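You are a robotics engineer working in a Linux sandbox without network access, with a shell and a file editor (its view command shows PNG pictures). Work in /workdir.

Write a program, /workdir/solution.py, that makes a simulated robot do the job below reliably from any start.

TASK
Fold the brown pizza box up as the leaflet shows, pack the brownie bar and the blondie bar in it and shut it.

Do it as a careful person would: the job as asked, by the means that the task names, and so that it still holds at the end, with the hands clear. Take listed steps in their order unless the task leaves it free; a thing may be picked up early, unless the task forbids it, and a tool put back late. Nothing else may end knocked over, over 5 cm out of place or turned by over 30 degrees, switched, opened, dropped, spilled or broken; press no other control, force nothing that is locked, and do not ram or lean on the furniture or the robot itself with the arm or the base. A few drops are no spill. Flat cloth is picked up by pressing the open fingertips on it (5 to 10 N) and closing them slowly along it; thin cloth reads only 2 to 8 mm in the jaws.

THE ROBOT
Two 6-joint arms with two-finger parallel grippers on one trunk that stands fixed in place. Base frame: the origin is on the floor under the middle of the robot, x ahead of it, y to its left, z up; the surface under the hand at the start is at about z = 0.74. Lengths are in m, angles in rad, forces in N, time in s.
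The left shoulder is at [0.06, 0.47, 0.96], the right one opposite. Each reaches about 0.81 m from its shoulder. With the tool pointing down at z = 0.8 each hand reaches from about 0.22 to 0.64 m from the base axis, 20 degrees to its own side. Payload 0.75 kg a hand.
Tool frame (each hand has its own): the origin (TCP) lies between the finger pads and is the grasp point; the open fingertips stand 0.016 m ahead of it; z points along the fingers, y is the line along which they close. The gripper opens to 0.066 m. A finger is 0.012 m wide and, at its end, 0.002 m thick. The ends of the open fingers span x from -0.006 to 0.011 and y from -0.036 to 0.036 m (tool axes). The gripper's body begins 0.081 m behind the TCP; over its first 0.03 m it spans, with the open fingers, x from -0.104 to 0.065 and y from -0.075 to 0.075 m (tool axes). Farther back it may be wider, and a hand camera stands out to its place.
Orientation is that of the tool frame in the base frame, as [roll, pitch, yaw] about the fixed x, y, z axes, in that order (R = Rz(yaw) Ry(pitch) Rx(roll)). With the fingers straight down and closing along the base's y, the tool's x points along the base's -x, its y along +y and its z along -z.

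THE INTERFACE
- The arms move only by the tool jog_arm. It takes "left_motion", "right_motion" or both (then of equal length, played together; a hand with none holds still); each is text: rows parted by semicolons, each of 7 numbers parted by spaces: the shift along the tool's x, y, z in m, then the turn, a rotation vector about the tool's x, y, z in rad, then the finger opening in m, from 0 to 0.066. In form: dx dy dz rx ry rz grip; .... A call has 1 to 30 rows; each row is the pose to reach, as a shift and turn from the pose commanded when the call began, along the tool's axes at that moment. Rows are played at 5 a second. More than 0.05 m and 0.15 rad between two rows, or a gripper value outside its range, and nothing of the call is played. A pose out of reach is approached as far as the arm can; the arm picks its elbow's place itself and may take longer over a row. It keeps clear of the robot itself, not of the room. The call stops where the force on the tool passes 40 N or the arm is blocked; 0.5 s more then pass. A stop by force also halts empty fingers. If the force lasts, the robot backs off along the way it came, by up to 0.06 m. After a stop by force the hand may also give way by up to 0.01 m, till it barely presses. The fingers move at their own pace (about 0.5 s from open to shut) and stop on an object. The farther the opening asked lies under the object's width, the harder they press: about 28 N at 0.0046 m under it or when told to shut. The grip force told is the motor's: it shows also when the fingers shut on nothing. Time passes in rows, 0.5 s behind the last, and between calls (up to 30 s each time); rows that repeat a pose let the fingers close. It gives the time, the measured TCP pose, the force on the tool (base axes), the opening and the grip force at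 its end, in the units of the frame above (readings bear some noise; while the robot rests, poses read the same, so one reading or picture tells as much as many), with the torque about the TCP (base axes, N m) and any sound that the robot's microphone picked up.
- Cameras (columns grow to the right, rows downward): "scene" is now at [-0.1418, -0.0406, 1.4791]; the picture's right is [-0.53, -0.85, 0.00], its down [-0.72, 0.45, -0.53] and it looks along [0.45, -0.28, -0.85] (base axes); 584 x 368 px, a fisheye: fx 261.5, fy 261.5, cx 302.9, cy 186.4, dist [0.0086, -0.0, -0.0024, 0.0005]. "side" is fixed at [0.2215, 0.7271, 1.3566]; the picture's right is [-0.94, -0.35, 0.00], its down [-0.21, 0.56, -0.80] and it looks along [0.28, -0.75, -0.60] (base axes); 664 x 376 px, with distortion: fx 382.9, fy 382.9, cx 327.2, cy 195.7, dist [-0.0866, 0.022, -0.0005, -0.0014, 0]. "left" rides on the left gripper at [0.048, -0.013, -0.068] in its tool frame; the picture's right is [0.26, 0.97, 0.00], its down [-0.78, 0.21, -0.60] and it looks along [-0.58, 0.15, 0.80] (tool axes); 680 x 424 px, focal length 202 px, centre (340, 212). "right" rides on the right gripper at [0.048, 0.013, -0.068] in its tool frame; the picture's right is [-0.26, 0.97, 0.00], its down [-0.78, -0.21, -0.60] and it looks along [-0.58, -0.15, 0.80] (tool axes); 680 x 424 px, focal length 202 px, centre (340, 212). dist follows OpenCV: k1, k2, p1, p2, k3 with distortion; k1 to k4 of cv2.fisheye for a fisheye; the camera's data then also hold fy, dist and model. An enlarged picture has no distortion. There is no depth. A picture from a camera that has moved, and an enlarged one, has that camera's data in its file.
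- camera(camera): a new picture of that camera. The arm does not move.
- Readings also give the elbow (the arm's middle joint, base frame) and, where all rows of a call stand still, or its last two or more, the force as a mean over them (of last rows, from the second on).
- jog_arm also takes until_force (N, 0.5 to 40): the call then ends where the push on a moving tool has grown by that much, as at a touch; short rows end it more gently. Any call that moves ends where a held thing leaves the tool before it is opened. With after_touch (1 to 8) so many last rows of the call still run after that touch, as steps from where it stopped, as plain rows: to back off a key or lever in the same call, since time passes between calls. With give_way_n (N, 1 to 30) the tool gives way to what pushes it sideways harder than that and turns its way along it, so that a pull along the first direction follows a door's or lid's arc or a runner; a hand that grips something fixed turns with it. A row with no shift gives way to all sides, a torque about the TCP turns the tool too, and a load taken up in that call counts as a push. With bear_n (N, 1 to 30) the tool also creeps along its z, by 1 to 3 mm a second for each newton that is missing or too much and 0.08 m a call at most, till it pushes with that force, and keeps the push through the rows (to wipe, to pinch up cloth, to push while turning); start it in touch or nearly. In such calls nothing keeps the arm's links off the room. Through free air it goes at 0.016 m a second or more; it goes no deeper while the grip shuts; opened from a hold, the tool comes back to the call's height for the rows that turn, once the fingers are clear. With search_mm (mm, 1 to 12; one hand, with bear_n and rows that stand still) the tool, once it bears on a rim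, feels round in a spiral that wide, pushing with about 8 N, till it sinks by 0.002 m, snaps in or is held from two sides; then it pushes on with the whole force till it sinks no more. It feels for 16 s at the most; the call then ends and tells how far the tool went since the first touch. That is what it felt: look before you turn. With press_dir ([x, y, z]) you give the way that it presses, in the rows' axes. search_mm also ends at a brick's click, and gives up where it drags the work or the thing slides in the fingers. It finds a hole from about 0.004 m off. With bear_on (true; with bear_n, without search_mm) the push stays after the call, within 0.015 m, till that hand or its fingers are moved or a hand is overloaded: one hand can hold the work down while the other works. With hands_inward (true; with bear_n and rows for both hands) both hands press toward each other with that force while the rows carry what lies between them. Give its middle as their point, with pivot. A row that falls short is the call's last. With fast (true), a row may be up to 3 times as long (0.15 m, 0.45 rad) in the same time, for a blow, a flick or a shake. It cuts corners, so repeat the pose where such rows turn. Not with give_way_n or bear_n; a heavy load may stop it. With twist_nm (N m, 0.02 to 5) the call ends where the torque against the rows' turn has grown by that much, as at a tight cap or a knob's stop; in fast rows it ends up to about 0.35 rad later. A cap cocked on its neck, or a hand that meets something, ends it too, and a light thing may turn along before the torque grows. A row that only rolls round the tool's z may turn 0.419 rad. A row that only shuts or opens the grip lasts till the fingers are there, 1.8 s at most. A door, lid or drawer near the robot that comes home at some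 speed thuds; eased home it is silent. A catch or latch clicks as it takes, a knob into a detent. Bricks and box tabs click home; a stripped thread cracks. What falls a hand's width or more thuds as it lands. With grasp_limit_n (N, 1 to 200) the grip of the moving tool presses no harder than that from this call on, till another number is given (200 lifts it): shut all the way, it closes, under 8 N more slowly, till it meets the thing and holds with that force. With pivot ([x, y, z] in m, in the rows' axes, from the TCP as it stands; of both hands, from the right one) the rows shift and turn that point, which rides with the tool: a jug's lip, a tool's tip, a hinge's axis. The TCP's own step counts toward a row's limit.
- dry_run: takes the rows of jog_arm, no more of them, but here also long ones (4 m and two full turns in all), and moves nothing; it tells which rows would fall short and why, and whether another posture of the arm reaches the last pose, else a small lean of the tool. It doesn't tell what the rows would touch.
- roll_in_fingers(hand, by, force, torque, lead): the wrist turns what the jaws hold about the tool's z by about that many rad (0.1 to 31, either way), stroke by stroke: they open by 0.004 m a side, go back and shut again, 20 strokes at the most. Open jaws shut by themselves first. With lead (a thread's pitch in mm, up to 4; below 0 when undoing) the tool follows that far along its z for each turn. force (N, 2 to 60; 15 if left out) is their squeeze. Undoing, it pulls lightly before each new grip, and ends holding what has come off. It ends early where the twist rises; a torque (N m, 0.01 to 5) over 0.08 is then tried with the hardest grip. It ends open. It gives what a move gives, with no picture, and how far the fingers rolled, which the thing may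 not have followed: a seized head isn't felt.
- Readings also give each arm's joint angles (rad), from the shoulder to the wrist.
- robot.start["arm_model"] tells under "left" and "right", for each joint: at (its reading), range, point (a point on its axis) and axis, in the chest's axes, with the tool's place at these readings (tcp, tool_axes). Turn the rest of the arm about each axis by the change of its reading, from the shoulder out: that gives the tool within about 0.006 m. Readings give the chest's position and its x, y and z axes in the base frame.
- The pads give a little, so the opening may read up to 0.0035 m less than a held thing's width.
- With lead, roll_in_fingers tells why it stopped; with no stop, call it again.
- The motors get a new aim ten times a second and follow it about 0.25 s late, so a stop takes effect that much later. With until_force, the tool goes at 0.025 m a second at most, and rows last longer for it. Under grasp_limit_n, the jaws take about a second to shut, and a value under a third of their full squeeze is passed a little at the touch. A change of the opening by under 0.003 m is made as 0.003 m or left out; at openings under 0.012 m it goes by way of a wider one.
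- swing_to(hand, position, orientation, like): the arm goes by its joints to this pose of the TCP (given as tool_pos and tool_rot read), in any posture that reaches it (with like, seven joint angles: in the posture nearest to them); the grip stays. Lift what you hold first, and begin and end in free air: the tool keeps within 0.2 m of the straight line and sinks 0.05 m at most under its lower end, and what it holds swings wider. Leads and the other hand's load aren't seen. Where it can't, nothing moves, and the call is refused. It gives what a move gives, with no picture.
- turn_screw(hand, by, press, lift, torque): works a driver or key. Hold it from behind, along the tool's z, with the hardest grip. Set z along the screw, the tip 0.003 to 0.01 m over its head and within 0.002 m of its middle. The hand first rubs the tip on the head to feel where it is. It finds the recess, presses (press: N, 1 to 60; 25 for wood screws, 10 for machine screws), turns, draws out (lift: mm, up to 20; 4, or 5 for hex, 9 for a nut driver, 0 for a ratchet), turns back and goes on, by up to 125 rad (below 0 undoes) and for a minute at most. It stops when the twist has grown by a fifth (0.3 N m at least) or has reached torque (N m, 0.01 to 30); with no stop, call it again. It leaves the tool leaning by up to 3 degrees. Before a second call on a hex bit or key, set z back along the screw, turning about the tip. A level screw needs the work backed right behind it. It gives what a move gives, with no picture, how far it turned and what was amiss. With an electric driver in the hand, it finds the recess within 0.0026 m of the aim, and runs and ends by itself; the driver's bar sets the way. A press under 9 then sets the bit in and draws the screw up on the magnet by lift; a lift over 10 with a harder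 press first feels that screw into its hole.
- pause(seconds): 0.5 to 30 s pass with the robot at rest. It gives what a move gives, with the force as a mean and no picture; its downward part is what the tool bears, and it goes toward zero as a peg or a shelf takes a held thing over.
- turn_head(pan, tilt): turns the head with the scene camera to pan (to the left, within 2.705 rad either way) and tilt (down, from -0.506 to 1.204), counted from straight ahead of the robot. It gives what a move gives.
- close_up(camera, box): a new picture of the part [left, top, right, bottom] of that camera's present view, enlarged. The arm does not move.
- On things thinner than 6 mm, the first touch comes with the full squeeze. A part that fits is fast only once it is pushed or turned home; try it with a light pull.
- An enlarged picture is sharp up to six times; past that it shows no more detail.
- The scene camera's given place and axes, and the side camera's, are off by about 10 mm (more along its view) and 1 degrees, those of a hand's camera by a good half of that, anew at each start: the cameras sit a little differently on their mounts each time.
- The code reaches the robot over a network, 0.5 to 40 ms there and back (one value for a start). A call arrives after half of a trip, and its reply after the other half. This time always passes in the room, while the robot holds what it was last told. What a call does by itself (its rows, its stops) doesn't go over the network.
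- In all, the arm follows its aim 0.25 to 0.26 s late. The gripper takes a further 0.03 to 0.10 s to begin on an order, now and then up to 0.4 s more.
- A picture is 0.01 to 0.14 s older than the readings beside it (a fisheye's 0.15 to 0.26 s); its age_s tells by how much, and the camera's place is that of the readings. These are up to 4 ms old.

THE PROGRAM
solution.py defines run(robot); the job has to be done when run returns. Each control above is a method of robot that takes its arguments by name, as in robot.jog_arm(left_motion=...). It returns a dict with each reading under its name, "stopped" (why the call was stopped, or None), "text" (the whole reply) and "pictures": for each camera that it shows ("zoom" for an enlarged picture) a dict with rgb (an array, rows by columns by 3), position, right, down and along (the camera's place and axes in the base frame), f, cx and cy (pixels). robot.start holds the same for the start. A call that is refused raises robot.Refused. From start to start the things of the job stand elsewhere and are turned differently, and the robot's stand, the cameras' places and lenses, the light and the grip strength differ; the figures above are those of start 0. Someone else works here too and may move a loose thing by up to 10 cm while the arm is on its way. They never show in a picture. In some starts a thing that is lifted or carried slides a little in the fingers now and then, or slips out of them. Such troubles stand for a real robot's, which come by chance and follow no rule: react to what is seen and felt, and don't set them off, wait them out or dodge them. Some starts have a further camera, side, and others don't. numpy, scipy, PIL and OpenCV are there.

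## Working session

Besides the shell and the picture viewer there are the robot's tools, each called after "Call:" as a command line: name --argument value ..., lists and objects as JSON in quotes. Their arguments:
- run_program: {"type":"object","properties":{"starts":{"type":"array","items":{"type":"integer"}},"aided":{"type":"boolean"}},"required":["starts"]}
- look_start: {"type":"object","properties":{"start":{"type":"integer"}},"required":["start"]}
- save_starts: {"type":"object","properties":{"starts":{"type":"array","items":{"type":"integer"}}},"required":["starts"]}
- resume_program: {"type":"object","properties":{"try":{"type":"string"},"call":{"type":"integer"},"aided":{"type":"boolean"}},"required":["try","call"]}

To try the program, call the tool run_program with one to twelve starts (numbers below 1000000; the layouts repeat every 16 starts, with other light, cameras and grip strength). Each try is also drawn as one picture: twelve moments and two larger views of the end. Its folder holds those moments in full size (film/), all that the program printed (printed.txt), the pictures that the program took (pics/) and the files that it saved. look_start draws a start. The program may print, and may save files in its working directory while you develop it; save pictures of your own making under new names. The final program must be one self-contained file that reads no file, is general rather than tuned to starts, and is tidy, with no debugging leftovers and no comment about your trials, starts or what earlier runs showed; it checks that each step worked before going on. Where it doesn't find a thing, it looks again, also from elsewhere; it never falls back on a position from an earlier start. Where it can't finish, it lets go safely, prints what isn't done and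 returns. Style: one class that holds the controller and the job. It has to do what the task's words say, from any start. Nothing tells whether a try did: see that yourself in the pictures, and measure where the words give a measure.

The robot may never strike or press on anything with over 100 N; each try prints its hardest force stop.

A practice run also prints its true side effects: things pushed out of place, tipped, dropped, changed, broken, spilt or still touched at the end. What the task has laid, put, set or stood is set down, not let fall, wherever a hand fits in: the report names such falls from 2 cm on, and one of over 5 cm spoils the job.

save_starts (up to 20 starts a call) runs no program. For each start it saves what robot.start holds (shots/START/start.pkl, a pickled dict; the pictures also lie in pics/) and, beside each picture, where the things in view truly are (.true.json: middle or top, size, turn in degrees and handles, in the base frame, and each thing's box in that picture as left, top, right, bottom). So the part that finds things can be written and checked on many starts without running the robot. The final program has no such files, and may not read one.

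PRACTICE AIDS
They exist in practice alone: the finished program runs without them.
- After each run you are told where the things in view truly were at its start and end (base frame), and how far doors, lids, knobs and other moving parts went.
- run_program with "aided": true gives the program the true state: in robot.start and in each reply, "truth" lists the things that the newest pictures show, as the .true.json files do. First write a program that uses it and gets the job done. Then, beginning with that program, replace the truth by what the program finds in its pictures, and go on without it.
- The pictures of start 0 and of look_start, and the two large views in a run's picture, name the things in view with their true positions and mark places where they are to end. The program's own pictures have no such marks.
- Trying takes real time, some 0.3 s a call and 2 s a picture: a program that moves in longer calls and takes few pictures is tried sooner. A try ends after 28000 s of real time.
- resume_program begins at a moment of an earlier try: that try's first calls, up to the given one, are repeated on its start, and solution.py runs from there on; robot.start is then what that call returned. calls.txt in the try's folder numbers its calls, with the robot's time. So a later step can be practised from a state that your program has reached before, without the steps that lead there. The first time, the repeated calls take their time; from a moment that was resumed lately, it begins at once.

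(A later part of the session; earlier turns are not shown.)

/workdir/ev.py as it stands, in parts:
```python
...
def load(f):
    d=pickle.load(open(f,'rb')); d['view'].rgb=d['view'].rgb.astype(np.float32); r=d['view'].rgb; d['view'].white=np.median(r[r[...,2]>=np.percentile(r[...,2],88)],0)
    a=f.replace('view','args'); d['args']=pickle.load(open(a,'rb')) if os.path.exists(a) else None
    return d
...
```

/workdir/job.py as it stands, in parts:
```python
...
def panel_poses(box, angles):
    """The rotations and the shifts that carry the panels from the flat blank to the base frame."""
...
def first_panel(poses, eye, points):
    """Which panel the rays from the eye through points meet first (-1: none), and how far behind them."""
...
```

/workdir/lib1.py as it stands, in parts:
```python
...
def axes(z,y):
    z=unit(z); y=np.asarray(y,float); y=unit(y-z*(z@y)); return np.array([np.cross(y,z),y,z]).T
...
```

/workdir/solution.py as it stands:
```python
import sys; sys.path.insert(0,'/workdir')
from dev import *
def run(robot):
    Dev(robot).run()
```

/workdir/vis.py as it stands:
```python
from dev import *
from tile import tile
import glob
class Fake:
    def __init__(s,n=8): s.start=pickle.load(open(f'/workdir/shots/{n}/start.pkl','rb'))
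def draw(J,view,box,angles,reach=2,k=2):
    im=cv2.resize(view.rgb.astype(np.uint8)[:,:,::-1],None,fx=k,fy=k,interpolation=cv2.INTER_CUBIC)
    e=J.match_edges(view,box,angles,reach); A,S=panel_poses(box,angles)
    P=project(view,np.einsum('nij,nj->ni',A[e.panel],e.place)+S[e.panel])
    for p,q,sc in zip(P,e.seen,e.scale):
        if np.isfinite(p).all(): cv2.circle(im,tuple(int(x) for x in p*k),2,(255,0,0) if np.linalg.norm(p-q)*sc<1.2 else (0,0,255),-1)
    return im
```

View /workdir/tmp/a.png

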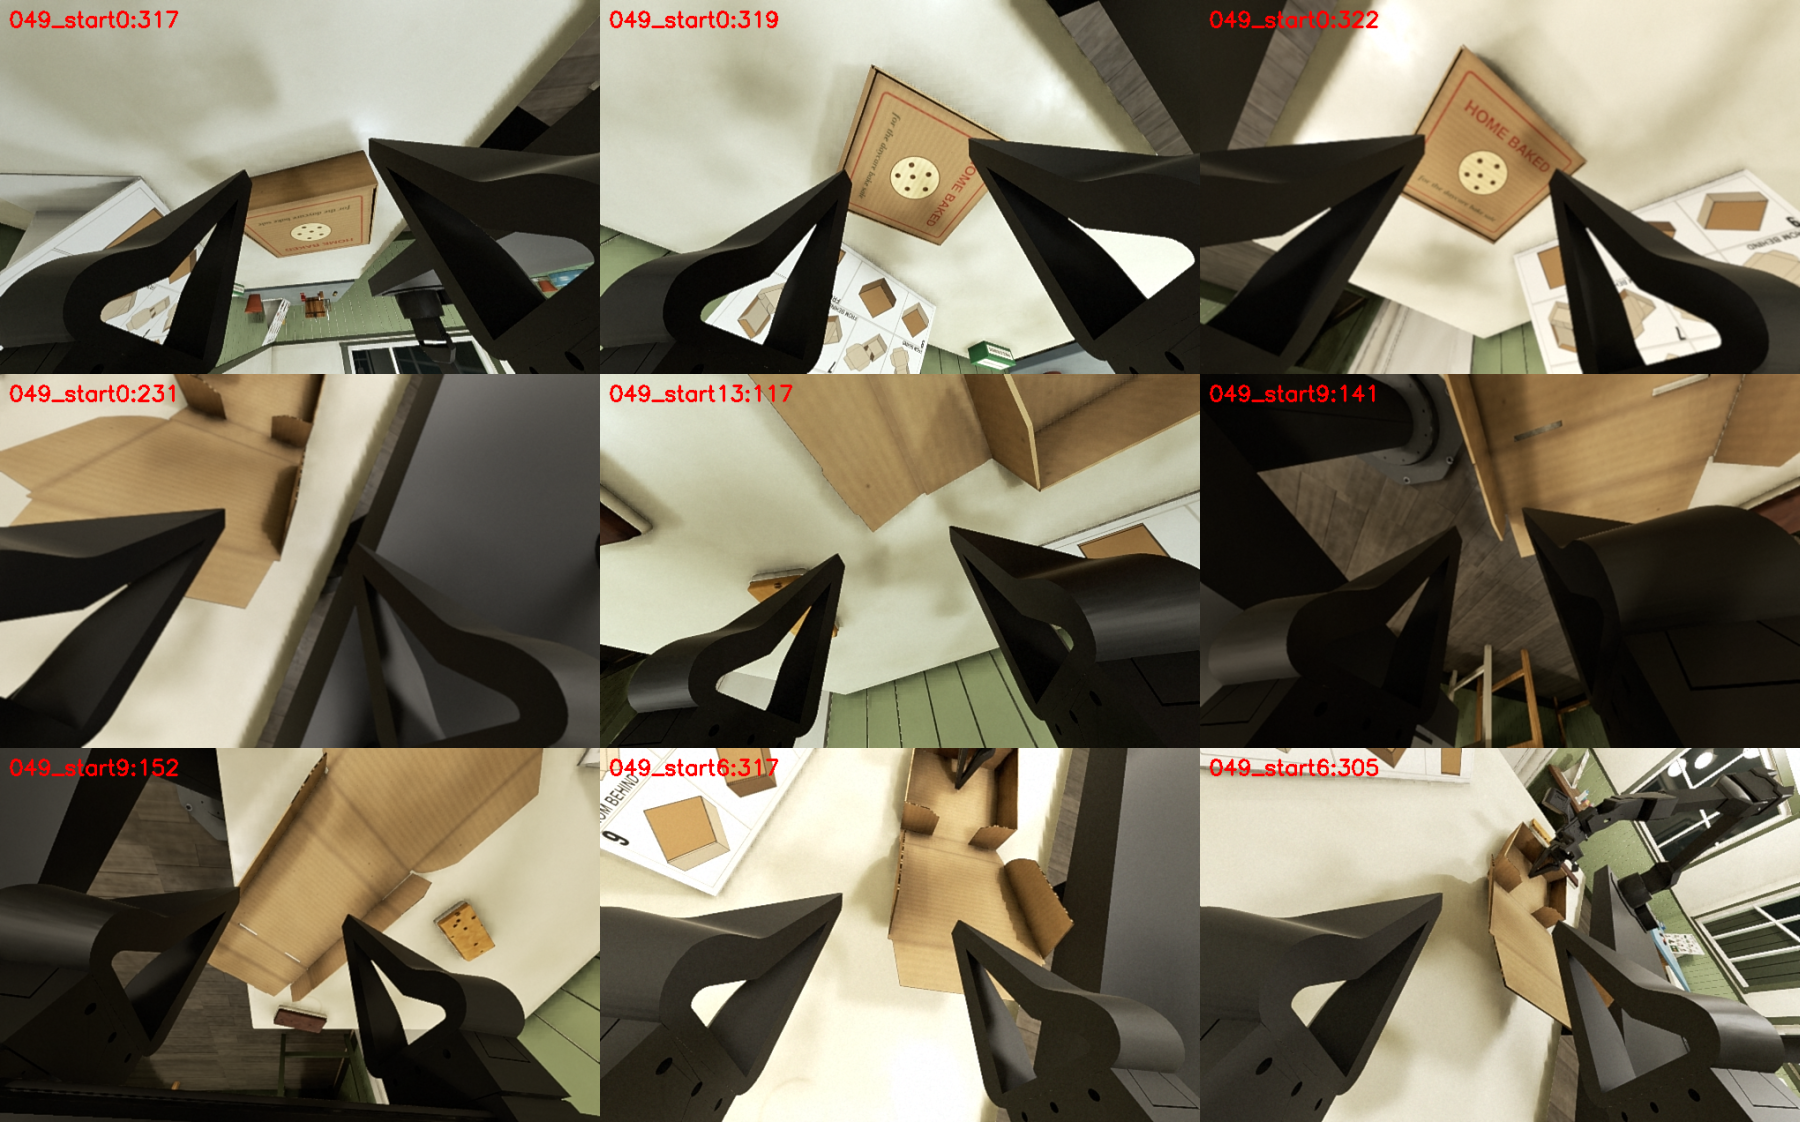

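```bash
cd /workdir && sed -n '53,61p;254,262p' runs/049_start6/calls.txt | cut -c1-260; grep -n "close_up" *.py | head -5; cat > t20.py <<'EOF'
from ev import *
for run in sys.argv[1:]:
    out={'left':[],'right':[]}
    for f in sorted(glob.glob(f'runs/{run}/view*.pkl'))[12::2]:
        d=load(f); v=d['view']; g=np.dstack(np.meshgrid(np.arange(3,680,6),np.arange(3,424,6))).reshape(-1,2)
        rays=np.c_[(g-v.centre)/v.focal,np.ones(len(g))]@v.axes.T
        p=first_panel(panel_poses(d['est'],d['angles']),v.place,v.place+rays*100)[0]; c=v.rgb[g[:,1],g[:,0]]
        card=np.median(c[(p>=0)&(c[:,0]>70)&(c[:,0]>1.3*c[:,2])],0); w=v.white
        out[d['arm']].append(f"{f[-7:-4]}:{w[0]:.0f},{100*np.log(w[0]/w[2]):.0f}|{card[0]:.0f},{100*np.log(card[0]/card[2]):.0f}")
    for k in out: print(run,k,*out[k])
EOF
python3 t20.py 049_start9 049_start6
```

```text
53 87.3 s jog_arm
54 90.0 s jog_arm
55 93.8 s jog_arm
56 93.8 s camera
57 96.6 s jog_arm
58 97.9 s jog_arm
59 101.3 s jog_arm
60 102.6 s jog_arm
61 105.4 s jog_arm
254 587.3 s camera
255 590.5 s jog_arm
256 590.5 s camera
257 592.4 s jog_arm
258 593.9 s jog_arm
259 600.5 s jog_arm
260 601.4 s jog_arm
261 604.7 s jog_arm
262 607.4 s jog_arm
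lib0.py:57:        return s.take(s.r.close_up(camera=cam,box=[int(x-w),int(y-h),int(x+w),int(y+h)]))
lib1.py:127:        return s.take(s.r.close_up(camera=cam,box=[int(x-w),int(y-h),int(x+w),int(y+h)]))
049_start9 left 073:198,20|169,63 077:172,22|153,64 081:203,17|176,62 113:196,18|150,67 123:214,18|164,66 189:209,20|158,71 213:188,20|144,71 237:211,20|162,69 261:200,20|152,69 277:194,21|144,72
049_start9 right 037:222,20|183,66 052:216,22|nan,nan 086:205,21|176,65 090:206,22|169,68 094:201,22|173,66 102:198,28|168,72 133:192,36|165,72 141:174,65|152,73 155:205,21|168,69 165:201,22|160,71 173:201,24|142,78 197:181,23|123,82 221:200,23|133,81 245:199,23|132,82 287:200,24|174,68
049_start6 left 050:255,2|230,50 071:254,9|213,51 091:239,9|186,60 101:254,9|199,58 204:255,6|216,54 214:241,11|188,60 226:249,8|194,58 241:251,7|200,55 248:255,4|213,56 256:250,9|200,55 287:254,9|203,57 293:246,10|195,57 299:252,11|203,57 305:235,10|162,53 311:247,9|187,58 317:255,1|185,63 323:252,6|176,64 346:244,9|179,63
049_start6 right 080:244,17|195,65 113:231,17|184,68 123:239,16|174,69 130:235,18|191,59 137:255,16|202,61 148:234,15|179,62 169:253,16|190,66 275:242,18|189,62 337:230,18|173,66 357:241,15|nan,nan 370:241,14|157,73 381:253,18|98,67 394:251,15|155,72 414:240,17|200,66
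numpy/_core/fromnumeric.py:3860: RuntimeWarning: Mean of empty slice.
  return _methods._mean(a, axis=axis, dtype=dtype,
numpy/_core/_methods.py:136: RuntimeWarning: invalid value encountered in divide
  ret = um.true_divide(
```

```bash
cd /workdir && cat mock.py; for f in runs/004_start8/pics/*zoom*.json; do cat $f; echo; done | head -4; python3 -c "
import cv2,glob
for f in glob.glob('runs/00[24]*/pics/*zoom*.png')[:12]: print(f,cv2.imread(f).shape)"; grep -l "close_up\|zoom(" runs/00*/solution.py | head; grep -n "zoom" runs/004_start8/solution.py | head
```

```text
"""kinematic dry run of solution.py: python3 mock.py START [STATE]"""
import sys,pickle,runpy,json,glob
from job import *
def cloud(q,sg,g=66,fingers=True):
    P,R,_=forward(q,sg)
    def bx(lo,hi,st=14): return np.stack(np.meshgrid(*[np.linspace(a,b,int((b-a)/st)+2) for a,b in zip(lo,hi)]),-1).reshape(-1,3)
    pts=[bx((-104,-22,-135),(0,22,-81)),bx((-35,-75,-135),(35,75,-81)),bx((-25,-30,-200),(25,30,-135)),bx((35,-28 if sg>0 else -2,-100),(66,2 if sg>0 else 28,-64))]
    if fingers: pts+=[np.array([((6.2+.206*t if x>0 else -3.3-.377*t),k*(g/2+y*(2.9+t*.435)),16-t) for t in range(0,97,6) for x in(-1,1) for y in(0,1)]) for k in(-1,1)]
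    return np.vstack(pts)@R.T+P
W={}
class Mock:
    mock=True
    class Refused(Exception): pass
    def __init__(s,n):
        s.start=pickle.load(open(f'/workdir/shots/{n%16}/start.pkl','rb'))
        s.start['truth']=[t for f in glob.glob(f'/workdir/shots/{n%16}/pics/*.true.json') for t in json.load(open(f))['things']]
        s.n=n%16; s.st=dict(s.start); s.t=0; s.cmd={}; s.calls=0
    def put(s,h,q,g=None):
        sg=1 if h=='left' else -1
        s.cmd[h]=q; P,Q,_=forward(q+JOINT_SAG,sg); s.st=dict(s.st)
        s.st[h+'_tool_pos']=P/1000; s.st[h+'_tool_rot']=Rotation.from_matrix(Q).as_euler('xyz'); s.st[h+'_joint angles']=np.insert(q+JOINT_SAG,2,0)
        if g is not None: s.st[h+'_grip_width']=g
    def jog_arm(s,**k):
        from dev import where
        s.calls+=1; path={}
        for h,sg in(('left',1),('right',-1)):
            if h+'_motion' not in k: continue
            q=s.cmd.get(h,np.delete(s.st[h+'_joint angles'],2)-JOINT_SAG); p,R,_=forward(q,sg); pr=np.zeros(7)
            rows=k[h+'_motion'].split(';')
            for row in rows:
                x=np.array(row.split(),float)
                assert np.linalg.norm(x[:3]-pr[:3])<.05 and np.linalg.norm(spin_of(spin(pr[3:6]).T@spin(x[3:6])))<.15,'row too long'
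                pr=x; P,Q=p+R@x[:3]*1000,R@spin(x[3:6]); q2=inverse(P,Q,sg,q)
                if abs(q2-q).max()>.45: print('FAST JOINT',h,np.round(q2-q,2),where())
                if abs(q2[4])<.2 or q2[2]<.42: print('WARN posture',h,(q2[[2,4]]*100).round(),where())
                q=q2; path.setdefault(h,[]).append((q+JOINT_SAG,x[6]*1000))
            s.put(h,q,x[6])
        from scipy.spatial import cKDTree
        a,b=map(np.array,{3:((365,622),(600,275)),9:((240,640),(495,378)),14:((350,535),(657,249))}.get(s.n,((595,380),(595,-320))))
        w=unit(b-a); nrm=np.array([-w[1],w[0]]); L=cKDTree([(*(a+(b-a)*i+nrm*.5*z),740+z) for i in np.linspace(0,1,50) for z in range(0,266,8)])
        def warn(kind,d,limit,i,extra=''):
            key=kind+' '+where()
            if d<limit and d<W.get(key,(999,))[0]: W[key]=(d,f'call {s.calls} row {i}',*[forward(Q[k][0],1-2*k)[0].round() for k in(0,1)],extra)
        for i in range(len(rows)):
            Q=[path[h][i] if h in path else (np.delete(s.st[h+'_joint angles'],2),s.st[h+'_grip_width']*1000) for h in('left','right')]
            C=[cloud(q,1-2*k,g) for k,(q,g) in enumerate(Q)]
            d,j=cKDTree(C[0]).query(C[1]); m=d.argmin(); F=[forward(Q[k][0],1-2*k) for k in(0,1)]
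            warn('hands',d[m],22,i,[((P-F[k][0])@F[k][1]).round() for k,P in enumerate((C[0][j[m]],C[1][m]))])
            for k,A in enumerate(C):
                d=np.hypot(np.maximum(A[:,0]-180,0),np.maximum(A[:,2]-833,0)); warn('plate',d.min(),15,i,((A[d.argmin()]-F[k][0])@F[k][1]).round())
                d=L.query(A)[0]; warn('leaflet',d.min(),25,i,((A[d.argmin()]-F[k][0])@F[k][1]).round())
                q=Q[k][0]; sg=1-2*k; el=np.array([60,470*sg,960])+spin(-sg*q[0]*Z)@spin(q[1]*V)@(60,0,300)
                warn('leaflet-arm',L.query(np.linspace(el,F[k][0]-200*F[k][1][:,2],15))[0].min()-40,25,i)
        s.t+=len(rows)*.2+.5; s.st['clock']=s.t; s.st['stopped']=None; return s.st
    def __getattr__(s,n):
        def f(**k):
            s.t+=k.get('seconds',0); s.calls+=1; return s.st
        return f
if __name__=='__main__':
    import io,contextlib,os
    P=np.array(os.environ.get('PERT','0 0 0').split(),float); WALL_WORK+=P; LID_WORK+=P
    m=Mock(int(sys.argv[1])); f=io.StringIO(); os.chdir('/workdir/tmp')
    try:
        with contextlib.redirect_stdout(f): runpy.run_path('/workdir/solution.py')['run'](m)
    finally: print(*list({(l[:12],l.split()[-1]):l for l in f.getvalue().split('\n') if 'FAST' in l or 'WARN' in l or 'REACH' in l or 'SETBACK' in l or 'Not done' in l}.values())[:40],*[' '.join(map(str,(k,round(v[0]),*v[1:]))).replace('array','').replace(' ','',0) for k,v in W.items()],'time %.0f calls %d'%(m.t,m.calls),sep='\n')
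{"position": [-0.1222, -0.0001, 1.4881], "right": [-0.0009, -1.0, 0.0], "down": [-0.7842, 0.0007, -0.6205], "along": [0.6205, -0.0005, -0.7842], "f": 1216.6, "cx": 175.8, "cy": 417.2, "age_s": 0.183}
{"position": [0.1991, -0.5374, 1.6548], "right": [0.9099, -0.4149, 0.0], "down": [-0.3475, -0.762, -0.5464], "along": [0.2267, 0.4971, -0.8375], "f": 1620.4, "cx": 689.0, "cy": 385.9, "age_s": 0.117}
{"position": [-0.1221, -0.0001, 1.4881], "right": [-0.0009, -1.0, 0.0], "down": [-0.7842, 0.0007, -0.6205], "along": [0.6205, -0.0005, -0.7842], "f": 1216.6, "cx": 175.8, "cy": 417.2, "age_s": 0.184}
{"position": [0.1991, -0.5374, 1.6548], "right": [0.9099, -0.4149, 0.0], "down": [-0.3475, -0.762, -0.5464], "along": [0.2267, 0.4971, -0.8375], "f": 1620.4, "cx": 689.0, "cy": 385.9, "age_s": 0.075}
runs/002_start0/pics/004_zoom.png (424, 680, 3)
runs/002_start0/pics/005_zoom.png (424, 680, 3)
runs/002_start0/pics/001_zoom.png (377, 664, 3)
runs/002_start0/pics/006_zoom.png (424, 680, 3)
runs/002_start0/pics/003_zoom.png (424, 680, 3)
runs/002_start0/pics/002_zoom.png (377, 664, 3)
runs/004_start8/pics/011_zoom.png (377, 664, 3)
runs/004_start8/pics/007_zoom.png (377, 664, 3)
runs/004_start8/pics/014_zoom.png (584, 584, 3)
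runs/004_start8/pics/006_zoom.png (584, 584, 3)
runs/004_start8/pics/010_zoom.png (584, 584, 3)
runs/002_start0/solution.py
runs/003_start0/solution.py
runs/004_start8/solution.py
runs/005_start8/solution.py
runs/006_start8/solution.py
runs/007_start8/solution.py
53:    def zoom(s,cam,P,w=100):
79:        d.zoom('scene',[.25,-.05,1.1],60)
80:        d.zoom('side',[.25,-.05,1.1],80)
83:    d.zoom('scene',[.25,-.05,1.1],60)
```

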